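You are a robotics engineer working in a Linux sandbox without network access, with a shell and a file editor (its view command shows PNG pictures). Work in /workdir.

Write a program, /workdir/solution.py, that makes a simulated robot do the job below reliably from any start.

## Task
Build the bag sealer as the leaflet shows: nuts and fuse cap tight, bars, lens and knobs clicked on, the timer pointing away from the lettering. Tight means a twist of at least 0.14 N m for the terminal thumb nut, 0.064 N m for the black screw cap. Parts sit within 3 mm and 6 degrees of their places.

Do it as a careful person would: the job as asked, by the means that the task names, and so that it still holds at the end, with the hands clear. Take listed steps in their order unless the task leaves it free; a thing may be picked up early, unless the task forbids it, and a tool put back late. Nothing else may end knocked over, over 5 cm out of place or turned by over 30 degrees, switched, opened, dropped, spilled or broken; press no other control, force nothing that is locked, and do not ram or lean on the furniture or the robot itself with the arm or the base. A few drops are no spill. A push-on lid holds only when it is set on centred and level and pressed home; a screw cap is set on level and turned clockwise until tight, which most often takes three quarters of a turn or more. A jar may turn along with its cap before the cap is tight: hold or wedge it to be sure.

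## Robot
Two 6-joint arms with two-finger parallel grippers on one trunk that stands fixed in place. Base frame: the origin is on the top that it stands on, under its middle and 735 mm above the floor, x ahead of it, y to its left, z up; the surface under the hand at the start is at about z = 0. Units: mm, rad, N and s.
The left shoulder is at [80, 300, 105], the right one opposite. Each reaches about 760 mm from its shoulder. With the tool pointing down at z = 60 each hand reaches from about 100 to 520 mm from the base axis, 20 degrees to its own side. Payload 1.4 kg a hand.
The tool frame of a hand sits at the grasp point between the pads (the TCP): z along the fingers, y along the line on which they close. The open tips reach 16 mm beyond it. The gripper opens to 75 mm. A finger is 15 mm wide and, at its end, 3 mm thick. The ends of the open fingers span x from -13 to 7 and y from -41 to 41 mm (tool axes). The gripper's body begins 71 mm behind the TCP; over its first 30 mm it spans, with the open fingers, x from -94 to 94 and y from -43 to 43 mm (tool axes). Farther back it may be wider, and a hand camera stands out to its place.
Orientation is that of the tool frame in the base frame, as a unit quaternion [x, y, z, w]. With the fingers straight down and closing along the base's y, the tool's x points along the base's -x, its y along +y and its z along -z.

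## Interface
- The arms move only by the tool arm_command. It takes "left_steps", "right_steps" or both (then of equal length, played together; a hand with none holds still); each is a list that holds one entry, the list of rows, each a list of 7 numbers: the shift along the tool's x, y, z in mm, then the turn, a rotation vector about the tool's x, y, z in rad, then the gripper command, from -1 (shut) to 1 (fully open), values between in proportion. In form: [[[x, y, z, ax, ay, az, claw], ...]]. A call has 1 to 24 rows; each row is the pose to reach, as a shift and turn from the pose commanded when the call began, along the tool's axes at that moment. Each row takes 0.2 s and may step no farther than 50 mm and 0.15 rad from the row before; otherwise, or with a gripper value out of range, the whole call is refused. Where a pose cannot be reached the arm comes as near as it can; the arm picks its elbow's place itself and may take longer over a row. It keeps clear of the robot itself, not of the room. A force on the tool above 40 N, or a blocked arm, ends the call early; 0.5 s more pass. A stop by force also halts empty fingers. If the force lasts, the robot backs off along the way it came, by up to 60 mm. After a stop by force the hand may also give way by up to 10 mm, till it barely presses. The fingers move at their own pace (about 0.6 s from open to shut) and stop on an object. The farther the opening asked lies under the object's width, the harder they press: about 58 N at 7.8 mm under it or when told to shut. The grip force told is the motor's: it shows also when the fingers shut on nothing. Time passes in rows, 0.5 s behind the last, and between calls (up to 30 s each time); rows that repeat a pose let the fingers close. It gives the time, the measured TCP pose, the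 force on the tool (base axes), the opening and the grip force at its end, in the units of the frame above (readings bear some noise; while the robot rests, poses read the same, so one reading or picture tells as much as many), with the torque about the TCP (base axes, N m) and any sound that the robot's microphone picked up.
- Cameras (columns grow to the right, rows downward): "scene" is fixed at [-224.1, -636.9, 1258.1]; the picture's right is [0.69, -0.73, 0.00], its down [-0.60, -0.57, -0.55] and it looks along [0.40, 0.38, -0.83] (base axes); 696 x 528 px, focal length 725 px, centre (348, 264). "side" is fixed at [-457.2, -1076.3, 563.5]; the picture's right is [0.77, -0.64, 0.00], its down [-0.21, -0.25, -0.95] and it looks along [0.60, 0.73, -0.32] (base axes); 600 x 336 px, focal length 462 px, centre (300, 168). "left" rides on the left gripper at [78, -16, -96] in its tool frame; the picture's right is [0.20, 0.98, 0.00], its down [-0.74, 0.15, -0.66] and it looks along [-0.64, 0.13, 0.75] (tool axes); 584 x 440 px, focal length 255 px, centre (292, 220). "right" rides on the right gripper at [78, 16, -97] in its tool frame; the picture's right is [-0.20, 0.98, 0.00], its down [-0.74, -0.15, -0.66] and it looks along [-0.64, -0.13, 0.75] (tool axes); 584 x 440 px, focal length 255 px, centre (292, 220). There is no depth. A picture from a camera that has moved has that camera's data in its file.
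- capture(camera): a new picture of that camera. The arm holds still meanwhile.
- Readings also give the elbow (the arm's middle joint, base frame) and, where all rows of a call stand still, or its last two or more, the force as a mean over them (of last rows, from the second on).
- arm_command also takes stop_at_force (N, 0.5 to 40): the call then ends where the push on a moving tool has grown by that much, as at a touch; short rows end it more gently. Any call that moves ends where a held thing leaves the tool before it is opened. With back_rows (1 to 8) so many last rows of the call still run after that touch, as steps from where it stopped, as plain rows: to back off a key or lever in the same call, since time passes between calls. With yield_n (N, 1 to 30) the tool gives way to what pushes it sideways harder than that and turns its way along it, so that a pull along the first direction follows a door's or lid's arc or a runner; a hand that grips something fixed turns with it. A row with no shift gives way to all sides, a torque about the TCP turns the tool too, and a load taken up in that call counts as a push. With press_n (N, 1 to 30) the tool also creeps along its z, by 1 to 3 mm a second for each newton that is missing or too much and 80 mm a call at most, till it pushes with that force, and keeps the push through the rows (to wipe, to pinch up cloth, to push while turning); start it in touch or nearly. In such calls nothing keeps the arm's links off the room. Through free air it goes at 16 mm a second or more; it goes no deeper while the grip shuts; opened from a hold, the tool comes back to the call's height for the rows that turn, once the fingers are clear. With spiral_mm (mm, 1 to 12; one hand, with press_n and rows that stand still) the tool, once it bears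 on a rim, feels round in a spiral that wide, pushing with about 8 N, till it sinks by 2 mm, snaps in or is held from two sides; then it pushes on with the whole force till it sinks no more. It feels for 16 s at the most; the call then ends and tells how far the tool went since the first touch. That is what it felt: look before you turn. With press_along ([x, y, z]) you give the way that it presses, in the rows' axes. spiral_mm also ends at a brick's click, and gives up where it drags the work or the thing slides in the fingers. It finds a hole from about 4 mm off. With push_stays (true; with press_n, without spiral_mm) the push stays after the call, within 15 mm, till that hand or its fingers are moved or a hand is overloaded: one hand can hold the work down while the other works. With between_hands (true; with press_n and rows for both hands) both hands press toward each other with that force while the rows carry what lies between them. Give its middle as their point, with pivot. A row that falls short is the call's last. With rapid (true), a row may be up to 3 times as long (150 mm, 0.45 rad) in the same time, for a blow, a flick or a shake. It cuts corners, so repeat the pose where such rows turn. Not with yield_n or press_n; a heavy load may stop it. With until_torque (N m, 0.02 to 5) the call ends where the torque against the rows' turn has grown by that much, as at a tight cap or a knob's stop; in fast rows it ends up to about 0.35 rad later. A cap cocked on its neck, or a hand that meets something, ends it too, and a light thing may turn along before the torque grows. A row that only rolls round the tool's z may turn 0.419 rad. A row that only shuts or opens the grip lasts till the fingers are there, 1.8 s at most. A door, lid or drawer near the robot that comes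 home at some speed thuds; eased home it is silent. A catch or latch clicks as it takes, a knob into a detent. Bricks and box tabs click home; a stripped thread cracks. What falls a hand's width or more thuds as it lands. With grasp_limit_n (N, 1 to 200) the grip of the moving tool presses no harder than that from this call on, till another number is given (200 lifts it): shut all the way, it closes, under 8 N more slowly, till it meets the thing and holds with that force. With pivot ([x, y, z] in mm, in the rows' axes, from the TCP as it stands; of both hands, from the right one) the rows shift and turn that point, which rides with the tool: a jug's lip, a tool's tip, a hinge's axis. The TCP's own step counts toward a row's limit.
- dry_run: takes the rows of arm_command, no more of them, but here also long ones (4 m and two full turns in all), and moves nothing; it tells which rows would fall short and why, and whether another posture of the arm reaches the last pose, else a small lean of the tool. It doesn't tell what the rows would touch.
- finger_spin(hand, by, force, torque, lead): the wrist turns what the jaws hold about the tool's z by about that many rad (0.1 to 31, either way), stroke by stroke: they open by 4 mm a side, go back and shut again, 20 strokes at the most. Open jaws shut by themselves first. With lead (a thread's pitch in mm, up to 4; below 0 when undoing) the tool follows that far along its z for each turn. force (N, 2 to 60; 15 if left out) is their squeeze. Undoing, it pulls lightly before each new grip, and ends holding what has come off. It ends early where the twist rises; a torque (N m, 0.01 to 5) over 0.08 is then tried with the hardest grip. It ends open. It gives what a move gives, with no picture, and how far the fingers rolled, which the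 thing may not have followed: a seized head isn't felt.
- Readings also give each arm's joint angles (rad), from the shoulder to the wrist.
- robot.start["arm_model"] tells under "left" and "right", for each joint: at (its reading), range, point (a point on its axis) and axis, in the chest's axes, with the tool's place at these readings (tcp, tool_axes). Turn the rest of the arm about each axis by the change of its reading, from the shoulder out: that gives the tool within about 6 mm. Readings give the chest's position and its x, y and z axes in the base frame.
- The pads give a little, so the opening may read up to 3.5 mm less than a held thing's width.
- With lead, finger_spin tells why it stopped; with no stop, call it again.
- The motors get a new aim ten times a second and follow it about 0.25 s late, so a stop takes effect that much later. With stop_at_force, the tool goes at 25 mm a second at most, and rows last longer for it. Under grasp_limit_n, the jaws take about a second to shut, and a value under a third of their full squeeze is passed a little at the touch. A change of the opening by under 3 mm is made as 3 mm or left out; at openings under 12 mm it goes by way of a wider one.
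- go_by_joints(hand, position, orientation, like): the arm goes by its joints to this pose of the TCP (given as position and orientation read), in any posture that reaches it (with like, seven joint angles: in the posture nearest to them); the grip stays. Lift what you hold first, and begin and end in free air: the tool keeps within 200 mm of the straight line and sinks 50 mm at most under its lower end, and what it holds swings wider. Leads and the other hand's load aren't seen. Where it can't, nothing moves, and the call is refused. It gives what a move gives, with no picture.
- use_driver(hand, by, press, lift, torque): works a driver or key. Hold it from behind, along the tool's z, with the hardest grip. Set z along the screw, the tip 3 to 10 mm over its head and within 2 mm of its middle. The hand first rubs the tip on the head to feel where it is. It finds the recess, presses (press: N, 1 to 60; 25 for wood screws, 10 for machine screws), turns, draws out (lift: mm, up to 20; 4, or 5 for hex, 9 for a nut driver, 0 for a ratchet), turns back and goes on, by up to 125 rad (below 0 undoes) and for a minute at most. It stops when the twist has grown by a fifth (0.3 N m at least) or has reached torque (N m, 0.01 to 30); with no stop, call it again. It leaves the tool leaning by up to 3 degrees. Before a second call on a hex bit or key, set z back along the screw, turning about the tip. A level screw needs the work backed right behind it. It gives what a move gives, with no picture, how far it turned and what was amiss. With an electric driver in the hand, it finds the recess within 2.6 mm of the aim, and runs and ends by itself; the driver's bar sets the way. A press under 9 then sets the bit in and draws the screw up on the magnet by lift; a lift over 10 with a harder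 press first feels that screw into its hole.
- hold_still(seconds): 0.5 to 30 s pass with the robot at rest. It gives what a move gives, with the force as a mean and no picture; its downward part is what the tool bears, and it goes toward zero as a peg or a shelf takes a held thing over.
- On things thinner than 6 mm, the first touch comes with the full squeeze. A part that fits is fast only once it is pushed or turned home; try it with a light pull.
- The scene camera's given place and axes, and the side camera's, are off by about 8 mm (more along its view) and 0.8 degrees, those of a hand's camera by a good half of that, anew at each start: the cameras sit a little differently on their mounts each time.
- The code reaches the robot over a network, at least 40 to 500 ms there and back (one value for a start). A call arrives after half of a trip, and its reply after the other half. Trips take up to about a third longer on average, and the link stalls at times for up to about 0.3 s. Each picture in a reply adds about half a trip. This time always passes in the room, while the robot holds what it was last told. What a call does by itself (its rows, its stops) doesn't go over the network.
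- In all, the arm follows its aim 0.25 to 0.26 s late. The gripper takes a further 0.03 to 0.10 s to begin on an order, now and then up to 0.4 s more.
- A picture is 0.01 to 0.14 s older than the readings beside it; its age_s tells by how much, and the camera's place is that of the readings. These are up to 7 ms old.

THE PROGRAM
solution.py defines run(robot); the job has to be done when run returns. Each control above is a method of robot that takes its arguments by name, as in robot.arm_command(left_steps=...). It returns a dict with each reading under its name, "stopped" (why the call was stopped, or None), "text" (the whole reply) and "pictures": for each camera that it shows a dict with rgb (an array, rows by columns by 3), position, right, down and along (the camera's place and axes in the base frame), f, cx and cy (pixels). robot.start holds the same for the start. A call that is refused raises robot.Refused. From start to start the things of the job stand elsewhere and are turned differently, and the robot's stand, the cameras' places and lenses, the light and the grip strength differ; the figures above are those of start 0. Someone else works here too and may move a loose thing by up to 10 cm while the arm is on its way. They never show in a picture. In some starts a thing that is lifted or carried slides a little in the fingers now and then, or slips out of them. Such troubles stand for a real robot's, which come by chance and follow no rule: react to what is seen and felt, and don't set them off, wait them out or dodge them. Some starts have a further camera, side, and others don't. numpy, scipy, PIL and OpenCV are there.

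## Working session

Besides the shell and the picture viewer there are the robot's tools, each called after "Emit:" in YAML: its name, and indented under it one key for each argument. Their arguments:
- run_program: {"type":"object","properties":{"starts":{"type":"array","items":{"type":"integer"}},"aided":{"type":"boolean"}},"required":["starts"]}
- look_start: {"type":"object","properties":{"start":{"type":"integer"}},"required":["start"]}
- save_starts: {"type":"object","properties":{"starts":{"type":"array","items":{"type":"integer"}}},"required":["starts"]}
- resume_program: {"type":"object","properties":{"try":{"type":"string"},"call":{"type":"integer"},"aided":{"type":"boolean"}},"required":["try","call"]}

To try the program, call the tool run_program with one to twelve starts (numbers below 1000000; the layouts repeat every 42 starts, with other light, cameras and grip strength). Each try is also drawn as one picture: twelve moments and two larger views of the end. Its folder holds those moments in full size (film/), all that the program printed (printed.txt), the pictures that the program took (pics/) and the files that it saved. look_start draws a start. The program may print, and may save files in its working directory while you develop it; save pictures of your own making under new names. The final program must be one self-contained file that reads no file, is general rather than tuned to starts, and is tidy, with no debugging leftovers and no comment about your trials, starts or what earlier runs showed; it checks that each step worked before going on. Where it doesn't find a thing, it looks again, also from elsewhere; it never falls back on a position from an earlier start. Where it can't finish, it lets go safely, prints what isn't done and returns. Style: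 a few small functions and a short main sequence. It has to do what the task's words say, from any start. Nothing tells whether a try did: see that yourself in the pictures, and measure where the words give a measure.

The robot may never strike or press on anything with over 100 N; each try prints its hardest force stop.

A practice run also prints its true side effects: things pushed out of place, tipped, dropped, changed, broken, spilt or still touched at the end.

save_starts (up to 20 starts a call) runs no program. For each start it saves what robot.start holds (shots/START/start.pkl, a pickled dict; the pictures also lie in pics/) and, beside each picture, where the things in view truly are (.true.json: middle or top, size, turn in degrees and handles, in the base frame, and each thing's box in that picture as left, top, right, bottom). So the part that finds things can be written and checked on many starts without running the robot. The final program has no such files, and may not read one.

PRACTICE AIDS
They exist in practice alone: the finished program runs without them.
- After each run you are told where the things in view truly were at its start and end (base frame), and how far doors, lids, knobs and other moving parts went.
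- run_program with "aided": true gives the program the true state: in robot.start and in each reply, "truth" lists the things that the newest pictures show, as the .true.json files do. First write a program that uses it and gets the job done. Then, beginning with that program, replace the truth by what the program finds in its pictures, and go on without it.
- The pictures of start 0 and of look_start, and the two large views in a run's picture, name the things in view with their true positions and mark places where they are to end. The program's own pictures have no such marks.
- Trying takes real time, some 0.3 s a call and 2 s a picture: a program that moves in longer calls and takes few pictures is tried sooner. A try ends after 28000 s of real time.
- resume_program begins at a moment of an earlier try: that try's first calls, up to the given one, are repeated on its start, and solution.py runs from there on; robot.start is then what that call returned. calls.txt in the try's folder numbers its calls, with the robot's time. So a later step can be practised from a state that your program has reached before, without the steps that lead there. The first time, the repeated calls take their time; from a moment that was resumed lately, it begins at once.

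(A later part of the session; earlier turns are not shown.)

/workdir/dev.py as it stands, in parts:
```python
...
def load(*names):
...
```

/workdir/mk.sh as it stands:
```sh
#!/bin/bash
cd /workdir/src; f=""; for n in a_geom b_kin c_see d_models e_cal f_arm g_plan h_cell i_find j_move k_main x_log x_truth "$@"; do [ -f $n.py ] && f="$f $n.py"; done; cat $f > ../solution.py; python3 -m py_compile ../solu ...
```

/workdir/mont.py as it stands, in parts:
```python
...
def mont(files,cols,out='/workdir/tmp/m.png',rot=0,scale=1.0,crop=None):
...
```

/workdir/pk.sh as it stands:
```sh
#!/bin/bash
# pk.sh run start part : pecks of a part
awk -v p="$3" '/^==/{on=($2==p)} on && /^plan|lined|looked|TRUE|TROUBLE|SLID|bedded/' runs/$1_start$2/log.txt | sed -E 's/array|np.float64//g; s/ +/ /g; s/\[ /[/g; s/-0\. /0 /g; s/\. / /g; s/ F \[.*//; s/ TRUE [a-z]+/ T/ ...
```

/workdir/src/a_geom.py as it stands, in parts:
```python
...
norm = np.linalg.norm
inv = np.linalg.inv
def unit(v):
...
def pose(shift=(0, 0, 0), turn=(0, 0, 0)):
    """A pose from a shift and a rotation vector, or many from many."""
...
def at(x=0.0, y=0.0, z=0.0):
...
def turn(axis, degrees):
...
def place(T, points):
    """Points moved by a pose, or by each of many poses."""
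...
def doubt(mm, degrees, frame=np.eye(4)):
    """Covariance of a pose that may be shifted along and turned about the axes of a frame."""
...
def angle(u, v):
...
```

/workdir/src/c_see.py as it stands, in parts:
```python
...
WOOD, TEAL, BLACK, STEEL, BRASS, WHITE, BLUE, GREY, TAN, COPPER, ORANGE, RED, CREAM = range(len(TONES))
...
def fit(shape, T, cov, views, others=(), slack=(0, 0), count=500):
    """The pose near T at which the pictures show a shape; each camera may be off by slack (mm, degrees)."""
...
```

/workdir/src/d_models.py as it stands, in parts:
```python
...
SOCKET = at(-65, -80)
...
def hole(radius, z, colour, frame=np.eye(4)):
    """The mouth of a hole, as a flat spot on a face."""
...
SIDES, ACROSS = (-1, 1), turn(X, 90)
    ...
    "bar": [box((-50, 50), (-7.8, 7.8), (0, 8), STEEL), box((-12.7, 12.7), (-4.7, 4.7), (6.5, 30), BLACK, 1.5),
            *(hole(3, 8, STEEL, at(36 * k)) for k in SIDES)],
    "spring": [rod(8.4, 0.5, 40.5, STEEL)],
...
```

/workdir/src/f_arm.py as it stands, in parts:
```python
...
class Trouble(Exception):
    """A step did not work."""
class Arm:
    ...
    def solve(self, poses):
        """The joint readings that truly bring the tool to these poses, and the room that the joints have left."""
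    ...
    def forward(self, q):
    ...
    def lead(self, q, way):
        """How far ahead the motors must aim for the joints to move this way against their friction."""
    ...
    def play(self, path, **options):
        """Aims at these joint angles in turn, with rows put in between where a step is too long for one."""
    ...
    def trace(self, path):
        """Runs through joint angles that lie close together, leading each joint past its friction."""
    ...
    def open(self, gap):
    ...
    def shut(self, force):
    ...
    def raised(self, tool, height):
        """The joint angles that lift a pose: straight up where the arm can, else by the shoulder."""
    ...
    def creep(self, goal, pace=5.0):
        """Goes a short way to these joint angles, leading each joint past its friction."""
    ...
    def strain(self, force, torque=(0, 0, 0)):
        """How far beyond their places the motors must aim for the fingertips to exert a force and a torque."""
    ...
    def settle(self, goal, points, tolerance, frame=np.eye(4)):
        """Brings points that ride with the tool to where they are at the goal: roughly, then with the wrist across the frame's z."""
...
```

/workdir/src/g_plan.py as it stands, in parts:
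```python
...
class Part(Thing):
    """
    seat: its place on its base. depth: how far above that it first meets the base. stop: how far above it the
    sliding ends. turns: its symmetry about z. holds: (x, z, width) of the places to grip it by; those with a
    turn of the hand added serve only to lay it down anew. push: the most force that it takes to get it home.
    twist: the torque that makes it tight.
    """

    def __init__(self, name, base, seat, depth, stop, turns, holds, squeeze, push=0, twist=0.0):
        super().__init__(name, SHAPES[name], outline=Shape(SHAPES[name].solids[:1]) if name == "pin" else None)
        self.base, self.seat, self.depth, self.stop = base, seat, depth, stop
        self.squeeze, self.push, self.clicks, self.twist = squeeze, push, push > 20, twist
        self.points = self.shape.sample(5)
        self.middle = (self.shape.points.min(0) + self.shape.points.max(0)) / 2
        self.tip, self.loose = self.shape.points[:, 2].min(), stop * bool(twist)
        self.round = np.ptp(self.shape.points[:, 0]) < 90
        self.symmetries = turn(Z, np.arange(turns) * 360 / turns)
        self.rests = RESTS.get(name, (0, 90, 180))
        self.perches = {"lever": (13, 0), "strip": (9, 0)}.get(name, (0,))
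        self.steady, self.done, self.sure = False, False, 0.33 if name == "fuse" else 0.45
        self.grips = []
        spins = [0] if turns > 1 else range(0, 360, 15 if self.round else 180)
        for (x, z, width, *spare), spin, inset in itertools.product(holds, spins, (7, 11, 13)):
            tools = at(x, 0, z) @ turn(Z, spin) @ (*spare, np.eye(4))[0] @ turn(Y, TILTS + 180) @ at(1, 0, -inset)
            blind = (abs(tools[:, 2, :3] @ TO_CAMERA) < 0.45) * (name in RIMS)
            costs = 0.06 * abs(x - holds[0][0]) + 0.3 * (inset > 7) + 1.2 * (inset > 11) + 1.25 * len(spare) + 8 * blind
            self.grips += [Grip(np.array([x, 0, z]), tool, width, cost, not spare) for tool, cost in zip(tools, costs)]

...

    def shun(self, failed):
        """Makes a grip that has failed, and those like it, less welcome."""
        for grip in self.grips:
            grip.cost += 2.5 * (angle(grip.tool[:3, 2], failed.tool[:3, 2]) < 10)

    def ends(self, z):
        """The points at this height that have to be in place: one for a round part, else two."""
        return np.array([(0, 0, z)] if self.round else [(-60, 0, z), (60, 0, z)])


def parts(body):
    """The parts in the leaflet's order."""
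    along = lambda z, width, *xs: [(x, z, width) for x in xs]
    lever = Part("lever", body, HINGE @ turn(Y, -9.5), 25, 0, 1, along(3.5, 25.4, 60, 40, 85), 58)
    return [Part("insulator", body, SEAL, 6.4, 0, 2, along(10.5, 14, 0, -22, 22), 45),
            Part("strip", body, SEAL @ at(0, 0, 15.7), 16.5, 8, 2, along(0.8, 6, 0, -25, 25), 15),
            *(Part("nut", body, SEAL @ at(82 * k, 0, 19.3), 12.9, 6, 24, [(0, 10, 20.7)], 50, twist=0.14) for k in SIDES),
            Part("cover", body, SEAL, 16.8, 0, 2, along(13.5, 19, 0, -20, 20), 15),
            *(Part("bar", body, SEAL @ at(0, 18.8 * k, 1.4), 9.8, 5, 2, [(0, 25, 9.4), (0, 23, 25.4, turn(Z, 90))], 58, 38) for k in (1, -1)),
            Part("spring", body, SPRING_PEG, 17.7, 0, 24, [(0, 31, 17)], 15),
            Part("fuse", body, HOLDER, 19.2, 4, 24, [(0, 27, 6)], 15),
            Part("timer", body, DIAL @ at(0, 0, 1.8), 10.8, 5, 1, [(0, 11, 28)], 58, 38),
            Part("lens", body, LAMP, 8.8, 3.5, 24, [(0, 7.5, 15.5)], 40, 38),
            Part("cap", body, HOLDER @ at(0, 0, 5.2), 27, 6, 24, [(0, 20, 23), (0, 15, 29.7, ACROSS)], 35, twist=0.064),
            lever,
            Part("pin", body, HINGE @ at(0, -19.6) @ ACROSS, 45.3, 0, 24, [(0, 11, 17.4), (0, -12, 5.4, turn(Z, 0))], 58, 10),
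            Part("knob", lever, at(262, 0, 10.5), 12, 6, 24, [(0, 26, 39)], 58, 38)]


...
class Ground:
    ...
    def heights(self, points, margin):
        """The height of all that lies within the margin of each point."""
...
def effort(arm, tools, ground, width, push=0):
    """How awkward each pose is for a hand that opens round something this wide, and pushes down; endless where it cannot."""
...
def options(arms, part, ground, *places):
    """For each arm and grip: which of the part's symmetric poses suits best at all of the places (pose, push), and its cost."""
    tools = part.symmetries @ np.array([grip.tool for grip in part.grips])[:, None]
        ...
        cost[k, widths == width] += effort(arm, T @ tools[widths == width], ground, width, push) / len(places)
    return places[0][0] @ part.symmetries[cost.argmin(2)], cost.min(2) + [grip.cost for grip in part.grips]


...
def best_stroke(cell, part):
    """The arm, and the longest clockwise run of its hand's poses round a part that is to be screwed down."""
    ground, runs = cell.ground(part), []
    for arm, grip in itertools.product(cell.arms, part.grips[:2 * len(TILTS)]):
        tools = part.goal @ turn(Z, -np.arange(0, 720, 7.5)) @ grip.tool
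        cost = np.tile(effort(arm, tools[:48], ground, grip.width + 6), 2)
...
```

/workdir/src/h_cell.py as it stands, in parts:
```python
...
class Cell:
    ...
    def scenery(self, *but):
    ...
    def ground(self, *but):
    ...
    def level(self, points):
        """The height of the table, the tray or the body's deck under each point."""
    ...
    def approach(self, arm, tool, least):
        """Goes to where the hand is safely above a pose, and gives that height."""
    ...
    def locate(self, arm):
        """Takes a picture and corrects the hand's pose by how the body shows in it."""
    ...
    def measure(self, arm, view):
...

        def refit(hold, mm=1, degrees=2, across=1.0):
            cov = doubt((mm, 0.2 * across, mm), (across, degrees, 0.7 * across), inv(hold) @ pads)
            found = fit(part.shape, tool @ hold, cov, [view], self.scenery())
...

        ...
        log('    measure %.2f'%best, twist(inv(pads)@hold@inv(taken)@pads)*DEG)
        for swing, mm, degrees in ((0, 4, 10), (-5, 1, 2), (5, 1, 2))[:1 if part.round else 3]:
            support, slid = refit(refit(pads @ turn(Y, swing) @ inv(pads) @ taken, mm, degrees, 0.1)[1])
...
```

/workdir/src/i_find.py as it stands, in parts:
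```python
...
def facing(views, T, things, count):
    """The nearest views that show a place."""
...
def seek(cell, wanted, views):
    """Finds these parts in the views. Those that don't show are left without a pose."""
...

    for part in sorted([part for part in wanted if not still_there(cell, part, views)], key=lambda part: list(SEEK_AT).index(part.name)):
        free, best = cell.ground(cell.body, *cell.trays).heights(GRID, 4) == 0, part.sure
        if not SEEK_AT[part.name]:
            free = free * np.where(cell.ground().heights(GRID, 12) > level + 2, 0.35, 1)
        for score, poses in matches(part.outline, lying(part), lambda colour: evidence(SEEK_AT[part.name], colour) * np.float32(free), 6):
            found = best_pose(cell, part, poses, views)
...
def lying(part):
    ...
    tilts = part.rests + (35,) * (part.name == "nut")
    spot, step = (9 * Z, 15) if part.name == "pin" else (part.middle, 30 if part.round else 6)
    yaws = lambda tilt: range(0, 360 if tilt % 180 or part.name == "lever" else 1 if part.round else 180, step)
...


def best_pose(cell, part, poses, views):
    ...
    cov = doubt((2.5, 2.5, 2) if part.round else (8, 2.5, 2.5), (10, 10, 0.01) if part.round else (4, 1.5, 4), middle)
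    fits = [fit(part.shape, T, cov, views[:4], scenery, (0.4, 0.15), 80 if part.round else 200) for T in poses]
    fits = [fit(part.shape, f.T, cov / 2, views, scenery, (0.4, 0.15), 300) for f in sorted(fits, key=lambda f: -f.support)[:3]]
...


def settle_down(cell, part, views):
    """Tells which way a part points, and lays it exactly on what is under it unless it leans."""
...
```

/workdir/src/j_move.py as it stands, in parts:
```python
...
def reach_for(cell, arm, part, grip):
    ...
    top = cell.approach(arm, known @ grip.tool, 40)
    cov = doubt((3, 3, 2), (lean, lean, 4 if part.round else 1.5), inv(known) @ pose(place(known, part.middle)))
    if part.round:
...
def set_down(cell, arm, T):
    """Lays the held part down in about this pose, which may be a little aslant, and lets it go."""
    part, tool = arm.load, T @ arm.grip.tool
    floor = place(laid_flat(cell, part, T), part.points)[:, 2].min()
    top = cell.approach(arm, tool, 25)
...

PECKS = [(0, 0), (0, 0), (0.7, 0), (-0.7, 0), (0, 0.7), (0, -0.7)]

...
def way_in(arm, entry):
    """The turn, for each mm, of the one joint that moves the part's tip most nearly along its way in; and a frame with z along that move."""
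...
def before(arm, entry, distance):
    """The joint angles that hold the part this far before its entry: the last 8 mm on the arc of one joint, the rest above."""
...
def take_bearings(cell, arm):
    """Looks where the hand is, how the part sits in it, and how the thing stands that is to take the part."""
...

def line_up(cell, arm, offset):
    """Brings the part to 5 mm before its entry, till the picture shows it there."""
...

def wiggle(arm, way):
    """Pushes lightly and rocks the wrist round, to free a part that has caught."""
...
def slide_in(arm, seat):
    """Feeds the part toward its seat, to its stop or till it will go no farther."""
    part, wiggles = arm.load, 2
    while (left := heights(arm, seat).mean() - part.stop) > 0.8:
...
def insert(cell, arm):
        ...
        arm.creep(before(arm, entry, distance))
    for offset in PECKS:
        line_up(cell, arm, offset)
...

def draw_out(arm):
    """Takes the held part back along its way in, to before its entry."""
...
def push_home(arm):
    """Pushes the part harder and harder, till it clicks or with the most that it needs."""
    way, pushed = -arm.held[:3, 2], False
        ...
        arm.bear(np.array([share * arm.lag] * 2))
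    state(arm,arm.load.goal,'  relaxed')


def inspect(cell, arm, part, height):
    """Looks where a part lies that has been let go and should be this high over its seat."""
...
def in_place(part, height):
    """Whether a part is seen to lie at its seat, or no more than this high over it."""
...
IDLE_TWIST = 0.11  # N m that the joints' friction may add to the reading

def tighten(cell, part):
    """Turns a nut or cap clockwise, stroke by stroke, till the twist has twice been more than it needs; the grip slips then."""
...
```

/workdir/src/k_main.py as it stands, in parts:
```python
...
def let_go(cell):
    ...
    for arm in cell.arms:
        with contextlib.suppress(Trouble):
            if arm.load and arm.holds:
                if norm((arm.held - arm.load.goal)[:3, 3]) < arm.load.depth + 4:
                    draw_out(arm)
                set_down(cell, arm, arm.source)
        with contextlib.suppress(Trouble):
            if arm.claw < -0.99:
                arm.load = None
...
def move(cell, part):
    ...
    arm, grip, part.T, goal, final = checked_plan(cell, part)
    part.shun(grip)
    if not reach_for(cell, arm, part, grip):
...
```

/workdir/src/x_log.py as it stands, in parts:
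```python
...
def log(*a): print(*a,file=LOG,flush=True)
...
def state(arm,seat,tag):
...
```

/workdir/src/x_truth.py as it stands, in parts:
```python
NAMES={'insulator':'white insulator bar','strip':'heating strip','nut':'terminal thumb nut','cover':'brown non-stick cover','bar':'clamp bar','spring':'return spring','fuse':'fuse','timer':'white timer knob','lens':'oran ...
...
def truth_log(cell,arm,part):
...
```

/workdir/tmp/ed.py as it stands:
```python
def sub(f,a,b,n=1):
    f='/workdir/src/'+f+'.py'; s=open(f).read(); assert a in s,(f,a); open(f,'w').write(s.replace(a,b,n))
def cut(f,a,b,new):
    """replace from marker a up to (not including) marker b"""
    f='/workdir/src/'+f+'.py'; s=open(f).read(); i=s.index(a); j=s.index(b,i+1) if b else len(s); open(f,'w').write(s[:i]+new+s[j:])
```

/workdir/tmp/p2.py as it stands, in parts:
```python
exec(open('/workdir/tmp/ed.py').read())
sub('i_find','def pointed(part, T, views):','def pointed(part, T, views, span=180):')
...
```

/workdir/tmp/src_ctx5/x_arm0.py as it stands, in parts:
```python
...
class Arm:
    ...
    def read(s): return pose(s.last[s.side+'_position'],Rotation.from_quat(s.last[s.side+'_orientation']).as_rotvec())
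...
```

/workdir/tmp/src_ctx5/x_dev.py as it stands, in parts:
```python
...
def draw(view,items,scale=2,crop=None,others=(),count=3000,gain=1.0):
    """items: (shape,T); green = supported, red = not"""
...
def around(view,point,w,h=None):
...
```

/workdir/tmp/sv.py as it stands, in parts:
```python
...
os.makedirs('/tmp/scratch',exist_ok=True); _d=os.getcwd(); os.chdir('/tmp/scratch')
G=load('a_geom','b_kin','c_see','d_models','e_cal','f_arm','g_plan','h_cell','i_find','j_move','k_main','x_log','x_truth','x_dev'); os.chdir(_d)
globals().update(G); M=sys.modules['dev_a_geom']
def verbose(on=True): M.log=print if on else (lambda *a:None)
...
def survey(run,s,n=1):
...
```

```bash
cd /workdir && cat > tmp/edit1.py <<'E'
exec(open('/workdir/tmp/ed.py').read())
# parts
sub('g_plan','''twist: the torque that makes it tight.
''','''twist: the torque that makes it tight. thread: the least number of turns that this takes.
''')
sub('g_plan','squeeze, push=0, twist=0.0):','squeeze, push=0, twist=0.0, thread=0):')
sub('g_plan','self.squeeze, self.push, self.clicks, self.twist = squeeze, push, push > 20, twist','self.squeeze, self.push, self.clicks, self.twist, self.thread = squeeze, push, push > 20, twist, thread')
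sub('g_plan','''        self.grips = []
''','''        self.hinged, self.sharp = name == "lever", 0.25 if name == "spring" else 1.0
        self.grips, self.dislike = [], np.zeros((2, 1))
''')
cut('g_plan','    def shun(self, failed):','    def ends(','''    def shun(self, arm, tried):
        """Makes an arm and a grip that have been tried, and the grips like it, less welcome."""
        self.dislike[int(arm.side == "right")] += 0.5
        for grip in self.grips:
            grip.cost += 2.5 * (angle(grip.tool[:3, 2], tried.tool[:3, 2]) < 10)

''')
sub('g_plan','''        return np.array([(0, 0, z)] if self.round else [(-60, 0, z), (60, 0, z)])''','''        return np.array([(0, 0, z)] if self.round else [(k * (30 if self.hinged else 60), 0, z) for k in SIDES])''')
sub('g_plan','turn(Y, -9.5), 25, 0, 1,','turn(Y, -9.5), 25, 16, 1,')
sub('g_plan','50, twist=0.14)','50, twist=0.14, thread=6)')
sub('g_plan','35, twist=0.064)','35, twist=0.064, thread=2)')
sub('g_plan','cost.min(2) + [grip.cost for grip in part.grips]','cost.min(2) + [grip.cost for grip in part.grips] + part.dislike')
sub('g_plan','tools = part.goal @ turn(Z, -np.arange(0, 720, 7.5)) @ grip.tool','tools = part.goal @ at(0, 0, 3) @ turn(Z, -np.arange(0, 720, 7.5)) @ grip.tool')
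sub('k_main','part.shun(grip)','part.shun(arm, grip)')
# measure
sub('h_cell','cov = doubt((mm, 0.2 * across, mm), (across','cov = doubt((mm, 0.2 * across, mm if mm > 1 else part.sharp), (across')
sub('h_cell','((0, 4, 10), (-5, 1, 2), (5, 1, 2))[:1 if part.round else 3]','[(0, 4, 10)] + [(swing, 1, 2) for swing in (-5, 5, -10, 10) if not part.round]')
sub('j_move','cov = doubt((3, 3, 2), (lean','cov = doubt((3, 3, 2 * part.sharp), (lean')
# set down
sub('j_move','''    part, tool = arm.load, T @ arm.grip.tool
''','''    part, tool = arm.load, T @ inv(arm.hold)
    if np.isinf(effort(arm, tool[None], cell.ground(), arm.grip.width)):
        tool = T @ arm.grip.tool
''')
sub('j_move','PECKS = [(0, 0), (0, 0), (0.7, 0), (-0.7, 0), (0, 0.7), (0, -0.7)]','''# where to try a part, in mm from its seat: along the camera's view, where a picture tells least, and across it
PECKS = np.array([(0, 0), (0.9, 0.4), (0, -0.4), (1.8, 0), (-0.9, 0), (0, 0.9), (0, -0.9), (-1.8, 0)])''')
cut('j_move','def line_up(','def wiggle(','''def line_up(cell, arm, spot, care):
    """Brings the part to 5 mm before a spot over its seat, till the picture shows it there; care weighs the miss in x and y."""
    part = arm.load
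    for _ in range(5):
        take_bearings(cell, arm)
        entry = part.goal @ pose(spot)
        goal, points = arm.forward(before(arm, entry, 5)), place(arm.hold, part.ends(part.tip))
        frame = way_in(arm, entry)[1][:3, :3] * [*care, 1]
        miss = (place(goal, points) - place(arm.tool, points)) @ frame
        log('  miss', miss.ravel(), 'tilt %.1f'%angle(goal[:3,2],arm.tool[:3,2]), 't', arm.reply['t'])
        if norm(miss[:, :2], axis=1).max() < 0.55 and abs(miss[:, 2]).max() < 2.8:
            return
        arm.settle(goal, points, 0.4, frame)


def enter(arm, entry):
    """Moves the part 3 mm past an entry by one joint alone, so that friction keeps the other joints where they are."""
    rate, length = -way_in(arm, entry)[0], heights(arm, entry).mean() + 3
    aim, q = arm.chain.solve(np.array([arm.aim, arm.read]))[0]
    steps = np.outer(np.minimum(np.arange(2, max(length, 0) + 4, 2), length), rate)
    arm.play(np.where(rate != 0, q + arm.lead(q, np.sign(rate)) + steps, aim))


''')
sub('j_move','part, wiggles = arm.load, 2','part, wiggles = arm.load, 0 if arm.load.hinged else 2')
cut('j_move','    for offset in PECKS:','def draw_out(','''    away = unit(-(inv(arm.hold) @ arm.mount)[:3, 3] * [1, 1, 0])
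    for offset in PECKS @ [away, np.cross(Z, away)]:
        line_up(cell, arm, offset + part.depth * Z, (0.3 if part.hinged else 1, 1))
        seat, arm.sounds = part.goal @ pose(offset), ""
        state(arm,seat,'  lined')
        enter(arm, seat @ at(0, 0, part.depth))
        state(arm,seat,'  entered')
        slide_in(arm, seat)
        take_bearings(cell, arm)
        state(arm,part.goal,'  looked')
        truth_log(cell,arm,part)
        if arm.clicked or heights(arm, part.goal).max() < part.stop + 2.6:
            if bed(cell, arm) if part.hinged else push_home(arm):
                return
        draw_out(arm)
        if angle(arm.hold[:3, 2], arm.grip.tool[2, :3]) > 8:
            break
    raise Trouble(f"the {part.name} does not go in")


def bed(cell, arm):
    """Lowers the lever's hub into the middle of its saddle, to which it does not slide by itself. True if it lies there."""
    part = arm.load
    for _ in range(3):
        arm.creep(before(arm, part.goal, 7))
        line_up(cell, arm, Z, (1, 0.3))
        state(arm,part.goal,'  over bed')
        enter(arm, part.goal @ pose(Z))
        take_bearings(cell, arm)
        state(arm,part.goal,'  bedded')
        truth_log(cell,arm,part)
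        if abs((inv(part.goal) @ arm.held)[0, 3]) < 1.5 and heights(arm, part.goal).mean() < 2.6:
            return True
    return False


''')
sub('j_move','''with the most that it needs."""''','''with the most that it needs. False if a click is missing."""''')
sub('j_move','''    state(arm,arm.load.goal,'  relaxed')
''','''    state(arm,arm.load.goal,'  relaxed')
    return arm.clicked or not arm.load.clicks
''')
cut('j_move','def tighten(',None,'''def stroke(arm, part, path):
    """Grips the part, turns it along a path and opens. True if it resists with more twist than it needs, or the grip slips on it."""
    arm.shut(part.squeeze)
    if not arm.holds:
        raise Trouble(f"the fingers did not shut on the {part.name} alone")
    try:
        arm.trace(path + arm.strain(-2 * Z))
        tight = arm.reply[arm.side + "_wrist_torque"][2] > part.twist + IDLE_TWIST
    except Trouble as trouble:
        if "left the tool" not in str(trouble):
            raise
        tight = True
    r=arm.reply; log('  stroke',tight,'gap',arm.gap,r[arm.side+'_grasp_force'],'torque',r[arm.side+'_wrist_torque'],'F',r[arm.side+'_wrist_force'],'lag',arm.lag*1000,'t',r['t'])
    arm.open(arm.grip.width + 12)
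    return tight


def tighten(cell, part):
    """Turns a nut or cap clockwise, stroke by stroke, down its thread and on till it has three times been felt to be tight."""
    arm, grip, tools = best_stroke(cell, part)
    log('stroke',arm.side,len(tools)*7.5,'lean %.0f'%angle(tools[0,:3,2],-Z))
    arm.open(grip.width + 12)
    top = cell.approach(arm, tools[0], 25)
    cell.locate(arm)
    for height in (*range(top, 10, -20), 0):
        arm.creep(arm.raised(tools[0], height))
    cell.locate(arm)
    path, tight, arm.grip = arm.solve(tools)[0], 0, grip
    for _ in range(11 * 48 // len(tools)):
        arm.settle(tools[0], place(inv(grip.tool), [grip.contact]), 1.5)
        part.thread -= (len(tools) - 1) / 48
        tight += stroke(arm, part, path) and part.thread < 0
        if tight == 3:
            break
        arm.trace(path[abs(path - arm.q).max(1).argmin() + 1::-1])
    arm.creep(arm.raised(arm.tool, 25))
    inspect(cell, arm, part, 0)
    if tight < 3 or not in_place(part, 0):
        raise Trouble(f"the {part.name} does not come tight")
''')
cut('k_main','''        with contextlib.suppress(Trouble):
            if arm.load and arm.holds:''','''        with contextlib.suppress(Trouble):
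            if arm.claw''','''        with contextlib.suppress(Trouble):
            if arm.load and norm((arm.held - arm.load.goal)[:3, 3]) < arm.load.depth + 4:
                draw_out(arm)
        with contextlib.suppress(Trouble):
            if arm.load and arm.holds:
                set_down(cell, arm, arm.source)
''')
E
python3 tmp/edit1.py && ./mk.sh && grep -h "left the tool" runs/025_start0/log.txt | head -2 | cut -c1-250; grep -h "TROUBLE" runs/025_start9/log.txt | sort | uniq -c | cut -c1-200
```

```text
      >> stopped in row 21 (right hand): the held thing left the tool; the commanded pose is now the measured one []
TROUBLE the right arm was stopped: stopped in row 21 (right hand): the held thing left the tool; the commanded pose is now the measured one
      7 TROUBLE no hand can get the bar to its place
      4 TROUBLE the bar is not to be seen
      4 TROUBLE the right arm was stopped: stopped in row 15 (right hand): the held thing left the tool; the commanded pose is now the measured one
      3 TROUBLE the right arm was stopped: stopped in row 16 (right hand): the held thing left the tool; the commanded pose is now the measured one
      1 TROUBLE the right arm was stopped: stopped in row 20 (right hand): the held thing left the tool; the commanded pose is now the measured one
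      1 TROUBLE the right arm was stopped: stopped in row 4 (right hand): the held thing left the tool; the commanded pose is now the measured one
```

```bash
cd /workdir; cat > tmp/t5.py <<'E'
from sv import *
import sys
run,s,n,name=sys.argv[1],int(sys.argv[2]),int(sys.argv[3]),sys.argv[4]
c=survey(run,s,n)
L=[t for t in c.truth if t['name']==NAMES[name]]
b=[t for t in c.truth if t['name']=='sealer body'][0]; sh=c.body.T[:3,3]-np.r_[b['centre'][:2],0]
print('shift',sh); 
for t in L: print(np.array(t['centre'])+sh,t['yaw'],t['tilt'])
ps=[p for p in c.parts if p.name==name and not p.done]
for p in ps: p.T=None
verbose(); seek(c,ps,c.views)
ims=[]
for t in L[:int(sys.argv[5]) if len(sys.argv)>5 else 2]:
    P=np.array(t['centre'])+sh
    for v in facing(c.views,pose(P),[],5):
        ims.append(draw(v,[(p.shape,p.T) for p in ps if p.T is not None],2,around(v,P,75),others=c.scenery(*ps)))
mont(ims,5)
E
cd tmp; python3 t5.py 025 2 1 bar
```

```text
shift [11.3 -1.6  0. ]
[ 416.3 -321.6   21. ] -90.0 0
[ 369.3 -324.6   13. ] 63.0 98
    bar 0.60 12 0.66 [ 415.9 -323.9   20.4] 0
    bar 0.58 13 0.32 [ 375.4 -330.1    3.2] 9
    bar 0.40 2 0.00 [464.   -2.    6.7] 98
    bar 0.39 2 0.31 [483.9  -5.3  13.4] 61
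    bar 0.39 2 0.00 [464.   28.    6.7] 98
    bar 0.39 2 0.28 [484.7  19.1  12.4] 57
    bar 0.38 3 0.00 [464.  -22.    6.7] 98
      down bar True 0.1 0.6  0.69 0.63
```

View /workdir/tmp/m.png

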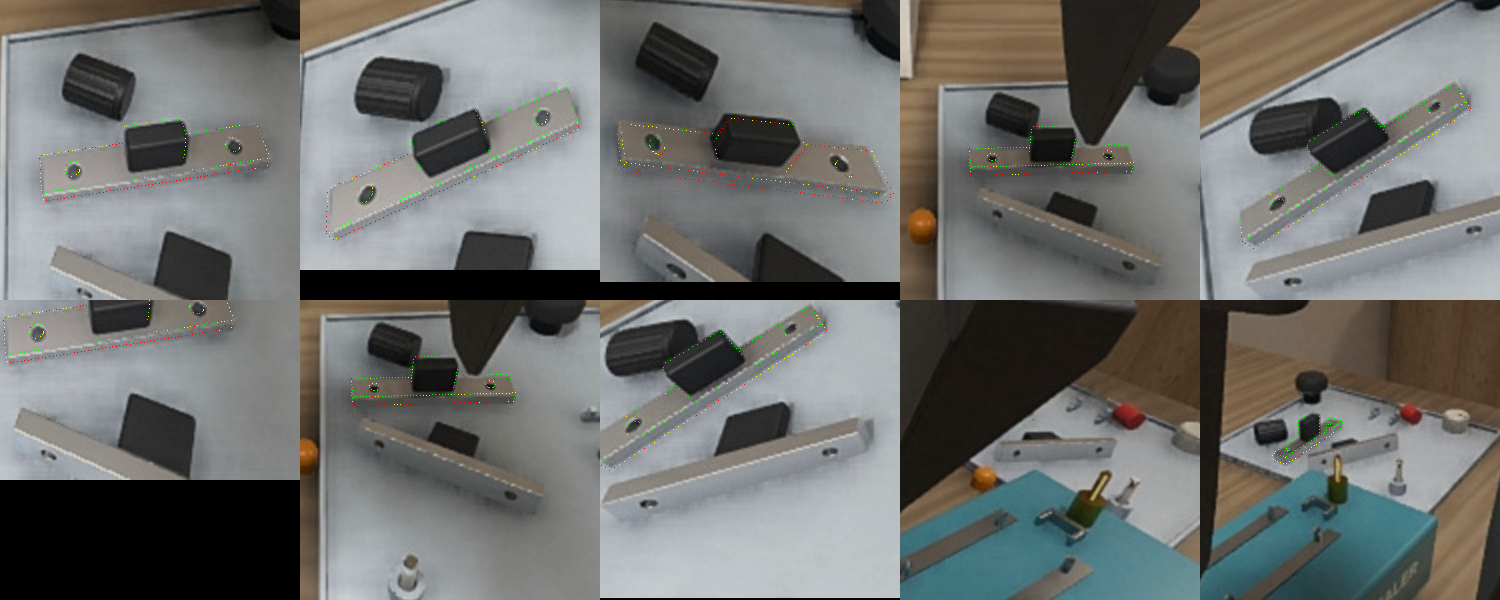

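```bash
cd /workdir && cat > tmp/t6.py <<'E'
from sv import *
import sys
run,s,n=sys.argv[1],int(sys.argv[2]),int(sys.argv[3])
c=survey(run,s,n)
L=[t for t in c.truth if t['name']==NAMES['bar'] and t['tilt']>50]
b=[t for t in c.truth if t['name']=='sealer body'][0]; sh=c.body.T[:3,3]-np.r_[b['centre'][:2],0]
t=L[0]; p=[p for p in c.parts if p.name=='bar' and p.T is None][0]
P=np.array(t['centre'])+sh; print(P,t['yaw'])
V=facing(c.views,pose(P),c.scenery(),6); print([round(norm(v.T[:3,3]-P)) for v in V])
for y in (0,180):
    T=pose(P)@turn(Z,t['yaw']+y)@turn(X,98)@pose(-p.middle)
    F=fit(p.shape,T,doubt(2,2,pose(p.middle)),V,c.scenery(),(.4,.15),300); print(y,'%.2f'%F.support,np.round(F.supports,2),place(F.T,p.middle),angle(F.T[:3,2],Z))
    if y==0 or F.support>best.support: best=F
mont([draw(v,[(p.shape,best.T)],3,around(v,P,75),others=c.scenery()) for v in V],3)
bp=M.best_pose
def spy(cell,part,poses,views):
    if norm(place(poses[0],part.middle)[:2]-P[:2])<25: print(place(poses[0],part.middle),[(round(np.degrees(np.arctan2(T[1,0],T[0,0]))),round(angle(T[:3,2],Z))) for T in poses])
    return bp(cell,part,poses,views)
M.best_pose=spy; verbose(); seek(c,[p],c.views)
E
cd tmp; python3 t6.py 025 3 1 | head -12;  python3 t6.py 025 2 1 | head -8
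```

```text
[ 393.3 -181.3   13. ] 92.0
[257, 275, 306, 309, 324, 365]
0 0.59 [0.6 0.7 0.6 0.5 0.6 0.6] [ 395.6 -184.4   12.3] 98.08708784962958
180 0.19 [0.1 0.2 0.2 0.2 0.2 0.2] [ 393.8 -184.2    8.7] 97.731411205706
[ 402. -184.    0.] [(72, 0), (78, 0), (90, 98), (108, 0), (84, 0), (114, 0), (66, 0), (96, 98), (102, 0), (120, 0), (96, 0), (60, 0), (126, 0), (90, 0), (0, 0)]
    bar 0.54 15 0.32 [ 403.6 -184.4    2.8] 6
    bar 0.37 3 0.00 [454.    2.    6.7] 98
    bar 0.36 3 0.19 [475.5  -0.1  14.8] 4
    bar 0.35 3 0.00 [458.   36.    6.7] 98
    bar 0.35 3 0.00 [452.  -18.    6.7] 98
    bar 0.34 3 0.00 [460.   60.    6.7] 98
[ 369.3 -324.6   13. ] 63.0
[244, 301, 303, 518, 521]
0 0.58 [0.6 0.6 0.6 0.6 0.5] [ 368.8 -326.1   12.9] 98.26355230473436
180 0.29 [0.2 0.3 0.2 0.5 0.4] [ 366.8 -325.2   10.2] 94.4739071583859
[ 374. -330.    0.] [(42, 0), (48, 0), (54, 0), (36, 0), (84, 0), (60, 0), (72, 0), (78, 0), (30, 0), (66, 0), (60, 98), (66, 98), (0, 0)]
    bar 0.58 13 0.33 [ 376.  -330.5    3.2] 5
    bar 0.40 2 0.00 [464.   -2.    6.7] 98
    bar 0.39 2 0.31 [483.9  -5.3  13.4] 61
```

View /workdir/tmp/m.png

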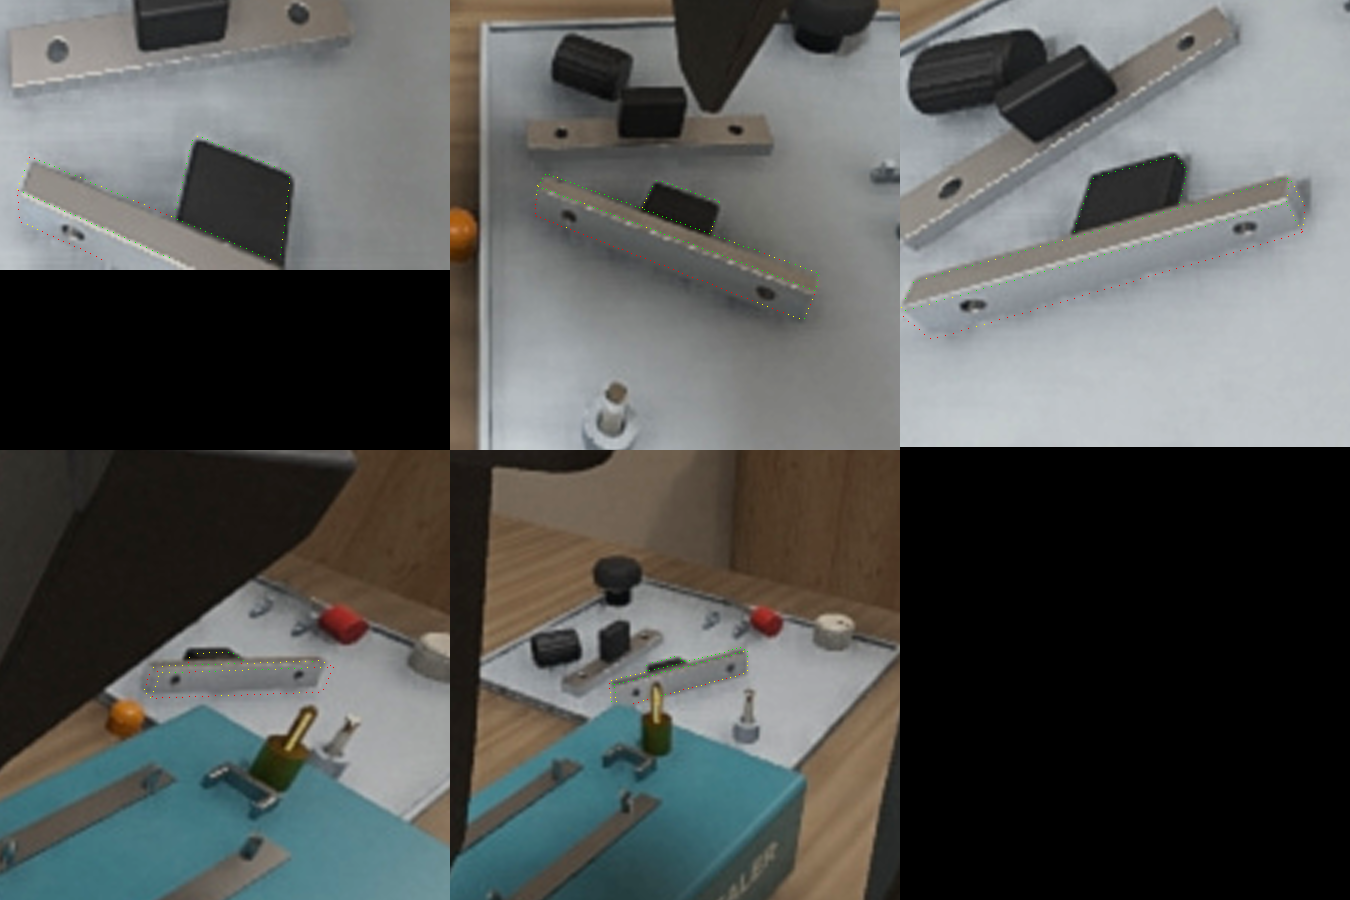

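```bash
cd /workdir && python3 - <<'E'
exec(open('/workdir/tmp/ed.py').read())
sub('i_find','''    spot, step = (9 * Z, 15) if part.name == "pin" else (part.middle, 30 if part.round else 6)''','''    spot, step = {"pin": (9 * Z, 15), "bar": (21 * Z, 6)}.get(part.name, (part.middle, 30 if part.round else 6))''')
sub('d_models','''*(hole(3, 8, STEEL, at(36 * k)) for k in SIDES)]''','''*(hole(3, z, STEEL, at(36 * k)) for k in SIDES for z in (0, 8))]''')
E
cat > tmp/allseek.py <<'E'
"""allseek.py run:start[:n] ... : redo seek on saved surveys, list parts that are missing or wrong"""
from sv import *
import sys
def one(a):
    run,s,n=(a.split(':')+['1'])[:3]; c=survey(run,int(s),int(n))
    b=[t for t in c.truth if t['name']=='sealer body'][0]; sh=c.body.T[:3,3]-np.r_[b['centre'][:2],0]
    ps=[p for p in c.parts if not p.done]
    for p in ps: p.T=c.trays[1].T@SOCKET@at(0,0,6) if p.name=='fuse' else None
    c.rest.T=None if n=='1' else c.rest.T
    t0=time.time(); seek(c,ps,c.views); out=[]
    for p in ps:
        L=[t for t in c.truth if t['name']==NAMES[p.name]]
        if not L: out.append(p.name+':notruth'); continue
        if p.T is None: out.append('%s:MISSING'%p.name); continue
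        m=place(p.T,p.middle); t=min(L,key=lambda t:norm(t['centre']-m)); e=m-t['centre']-sh; tilt=angle(p.T[:3,2],Z)
        if norm(e)>9 and p.name!='lever' or (abs(tilt-t['tilt'])>12 and p.name!='pin'): out.append('%s:%s tilt %.0f/%d'%(p.name,e.round(),tilt,t['tilt']))
    return '%s %.0fs %s'%(a,time.time()-t0,' '.join(out))
if __name__=='__main__':
    import multiprocessing
    with multiprocessing.Pool(2) as P:
        for r in P.imap(one,sys.argv[1:]): print(r,flush=True)
E
cd tmp; OMP_NUM_THREADS=1 python3 allseek.py 025:{0,2,3,4,5,6,7,8,9,10} 025:2:{2,3} 025:3:2
```

```text
025:0 71s 
025:2 59s bar:MISSING
025:3 45s 
025:4 51s 
025:5 42s 
025:6 65s 
025:7 40s 
025:8 37s nut:[11. -1.  0.] tilt 0/0 nut:[10.  3.  0.] tilt 0/0 cover:[ 9. -1. -0.] tilt 0/0 bar:[-8. -5.  0.] tilt 0/0 timer:[-9. -0.  0.] tilt 0/0 lens:[-11.  -0.   0.] tilt 0/0 cap:[-9. -2. -0.] tilt 90/90 pin:[-11.  -3.  -0.] tilt 90/0 knob:[-10.  -5.  -0.] tilt 0/0
025:9 41s 
025:10 48s lens:[-5. -5.  0.] tilt 0/180
025:2:2 30s bar:MISSING
025:2:3 37s bar:MISSING
025:3:2 51s lever:MISSING
```

```bash
cd /workdir/tmp; python3 t6.py 025 2 1 | head -12; python3 t5.py 025 3 2 lever 1 | head -12
```

```text
[ 369.3 -324.6   13. ] 63.0
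[244, 301, 303, 518, 521]
0 0.60 [0.7 0.6 0.6 0.6 0.6] [ 368.8 -326.1   12.9] 98.05591036499632
180 0.29 [0.2 0.3 0.2 0.5 0.5] [ 367.1 -325.1   10.1] 94.51078735117234
[ 374.  -330.    -6.1] [(42, 0), (48, 0), (54, 0), (36, 0), (84, 0), (60, 0), (72, 0), (78, 0), (30, 0), (66, 0), (66, 98), (0, 0)]
    bar 0.58 12 0.31 [ 375.3 -330.     3.2] 9
    bar 0.40 2 0.00 [464.   -2.    6.8] 98
    bar 0.39 2 0.26 [488.7  -6.1  12.2] 61
    bar 0.39 2 0.00 [464.   28.    6.8] 98
    bar 0.39 2 0.27 [484.5  17.9  12.5] 58
    bar 0.38 3 0.00 [464.  -22.    6.8] 98
shift [ 3.   3.8 -0. ]
[441.   98.8  31. ] -95.0 0
    lever 0.40 2 0.17 [500.9 107.   40.9] 11
    lever 0.39 2 0.18 [505.8  88.5  48.4] 9
    lever 0.38 2 0.74 [442.1  99.5  29.1] 1
      down lever True 0.8 1.1  0.74 0.74
```

```bash
cd /workdir/tmp; cat > t7.py <<'E'
from sv import *
c=survey('025',2,1); p=[p for p in c.parts if p.name=='bar' and p.T is None][0]
sc=c.scenery(); middle=pose(p.middle)
for yaw in (60,66):
  T=at(374,-330)@turn(Z,yaw)@turn(X,98)@pose(-21*Z); T=at(0,0,6-place(T,p.points)[:,2].min())@T
  V=facing(c.views,T@middle,sc,6); print(place(T,p.middle),[round(norm(v.T[:3,3]-T[:3,3])) for v in V])
  for mm,dg in (((8,2.5,2.5),(4,1.5,4)),((8,1,3),(2,4,1)),((4,1,2),(1,3,1))):
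    F=fit(p.shape,T,doubt(mm,dg,middle),V[:4],sc,(.4,.15),200); print(yaw,mm,'%.2f'%F.support,place(F.T,p.middle),'%.0f %.0f'%(angle(F.T[:3,2],Z),np.degrees(np.arctan2(F.T[1,0],F.T[0,0]))))
E
python3 t7.py
```

```text
[ 368.8 -327.    12.8] [239, 291, 295, 509, 511]
60 (8, 2.5, 2.5) 0.60 [ 368.9 -326.3   12.8] 98 62
60 (8, 1, 3) 0.60 [ 368.9 -326.3   12.8] 98 62
60 (4, 1, 2) 0.61 [ 369.  -326.3   12.8] 98 62
[ 368.5 -327.6   12.8] [239, 291, 294, 511, 512]
66 (8, 2.5, 2.5) 0.60 [ 369.  -326.2   12.6] 98 62
66 (8, 1, 3) 0.60 [ 368.9 -326.3   12.8] 98 62
66 (4, 1, 2) 0.61 [ 368.9 -326.3   12.8] 98 62
```

```bash
cd /workdir/tmp; cat > t7.py <<'E'
from sv import *
c=survey('025',2,1); p=[p for p in c.parts if p.name=='bar' and p.T is None][0]
f0=M.fit; N=[0]
def spy(shape,T,cov,views,*a):
    F=f0(shape,T,cov,views,*a); N[0]+=1
    if N[0]<17: print(place(T,p.middle),'%.0f %.0f'%(angle(T[:3,2],Z),np.degrees(np.arctan2(T[1,0],T[0,0]))),[round(norm(v.T[:3,3]-T[:3,3])) for v in views],'-> %.2f'%F.support,place(F.T,p.middle))
    return F
M.fit=spy; seek(c,[p],c.views)
E
python3 t7.py
```

```text
[ 374.  -330.    21.1] 0 42 [250, 253, 310, 310] -> 0.26 [ 374.7 -330.    19. ]
[ 374.  -330.    21.1] 0 48 [250, 253, 310, 310] -> 0.33 [ 373.9 -330.4    9.6]
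[ 374.  -330.    21.1] 0 54 [250, 253, 310, 310] -> 0.70 [ 373.8 -330.1    7. ]
[ 374.  -330.    21.1] 0 36 [250, 253, 310, 310] -> 0.26 [ 375.5 -330.4   19.1]
[ 374.  -330.    21.1] 0 84 [250, 253, 310, 310] -> 0.40 [ 373.1 -329.9   11.7]
[ 374.  -330.    21.1] 0 60 [250, 253, 310, 310] -> 0.71 [ 373.8 -330.4    7.3]
[ 374.  -330.    21.1] 0 72 [250, 253, 310, 310] -> 0.62 [ 373.9 -330.4    7.6]
[ 374.  -330.    21.1] 0 78 [250, 253, 310, 310] -> 0.54 [ 372.9 -330.2    8.7]
[ 374.  -330.    21.1] 0 30 [250, 253, 310, 310] -> 0.27 [ 377.3 -329.5   23.7]
[ 374.  -330.    21.1] 0 66 [250, 253, 310, 310] -> 0.70 [ 373.6 -330.3    7.1]
[ 368.5 -327.6   12.8] 98 66 [239, 239, 291, 294] -> 0.62 [ 368.7 -326.4   12.3]
[ 374.  -330.    21.1] 0 0 [250, 253, 310, 310] -> 0.22 [ 373.7 -331.2   22.7]
[ 373.8 -330.4    7.3] 5 62 [263, 266, 320, 321, 533, 537] -> 0.73 [ 375.7 -330.2    3.2]
[ 373.6 -330.3    7.1] 7 63 [263, 265, 320, 320, 533, 536] -> 0.73 [ 375.3 -330.     3.2]
[ 373.8 -330.1    7. ] 6 62 [263, 266, 320, 321, 533, 536] -> 0.73 [ 375.6 -330.1    3. ]
[484.   -2.    6.8] 98 90 [271, 282, 359, 359] -> 0.21 [485.   -3.7  13.4]
```

```bash
cd /workdir && python3 - <<'E'
exec(open('/workdir/tmp/ed.py').read())
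cut('i_find','''    fits = [fit(part.shape, T, cov, views[:4]''','def settle_down(','''
    def judged(T, cov, views, count):
        found = fit(part.shape, T, cov, views, scenery, (0.4, 0.15), count)
        sunk = cell.level(place(found.T, part.middle)) - place(found.T, part.points)[:, 2].min()
        found.support -= 0.03 * (max(sunk - 5, 0) + (abs(angle(found.T[:3, 2], Z) - part.rests[0]) > 20))
        return found

    fits = sorted((judged(T, cov, views[:4], 80 if part.round else 200) for T in poses), key=lambda found: -found.support)
    return max((judged(found.T, cov / 2, views, 300) for found in fits[:3]), key=lambda found: found.support)


''')
sub('i_find','free, best = cell.ground(cell.body, *cell.trays).heights','free, best = cell.ground(cell.body, cell.rest, *cell.trays).heights')
sub('i_find','* np.float32(free), 6):','* np.float32(free), 9):')
E
cd tmp; OMP_NUM_THREADS=1 python3 allseek.py 025:2:{1,2} 025:3:2 025:9:{1,2,10,12} 025:7:{4,5,6}; ls ../runs/025_start9/surv* ../runs/025_start7/surv* | wc -l
```

```text
025:2:1 51s 
025:2:2 34s 
025:3:2 43s 
025:9:1 31s 
025:9:2 25s nut:[140.  74. -82.] tilt 0/0
025:9:10 31s bar:MISSING
025:9:12 34s bar:MISSING
025:7:4 13s 
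025:7:5 13s lever:MISSING
025:7:6 13s lever:MISSING
34
```

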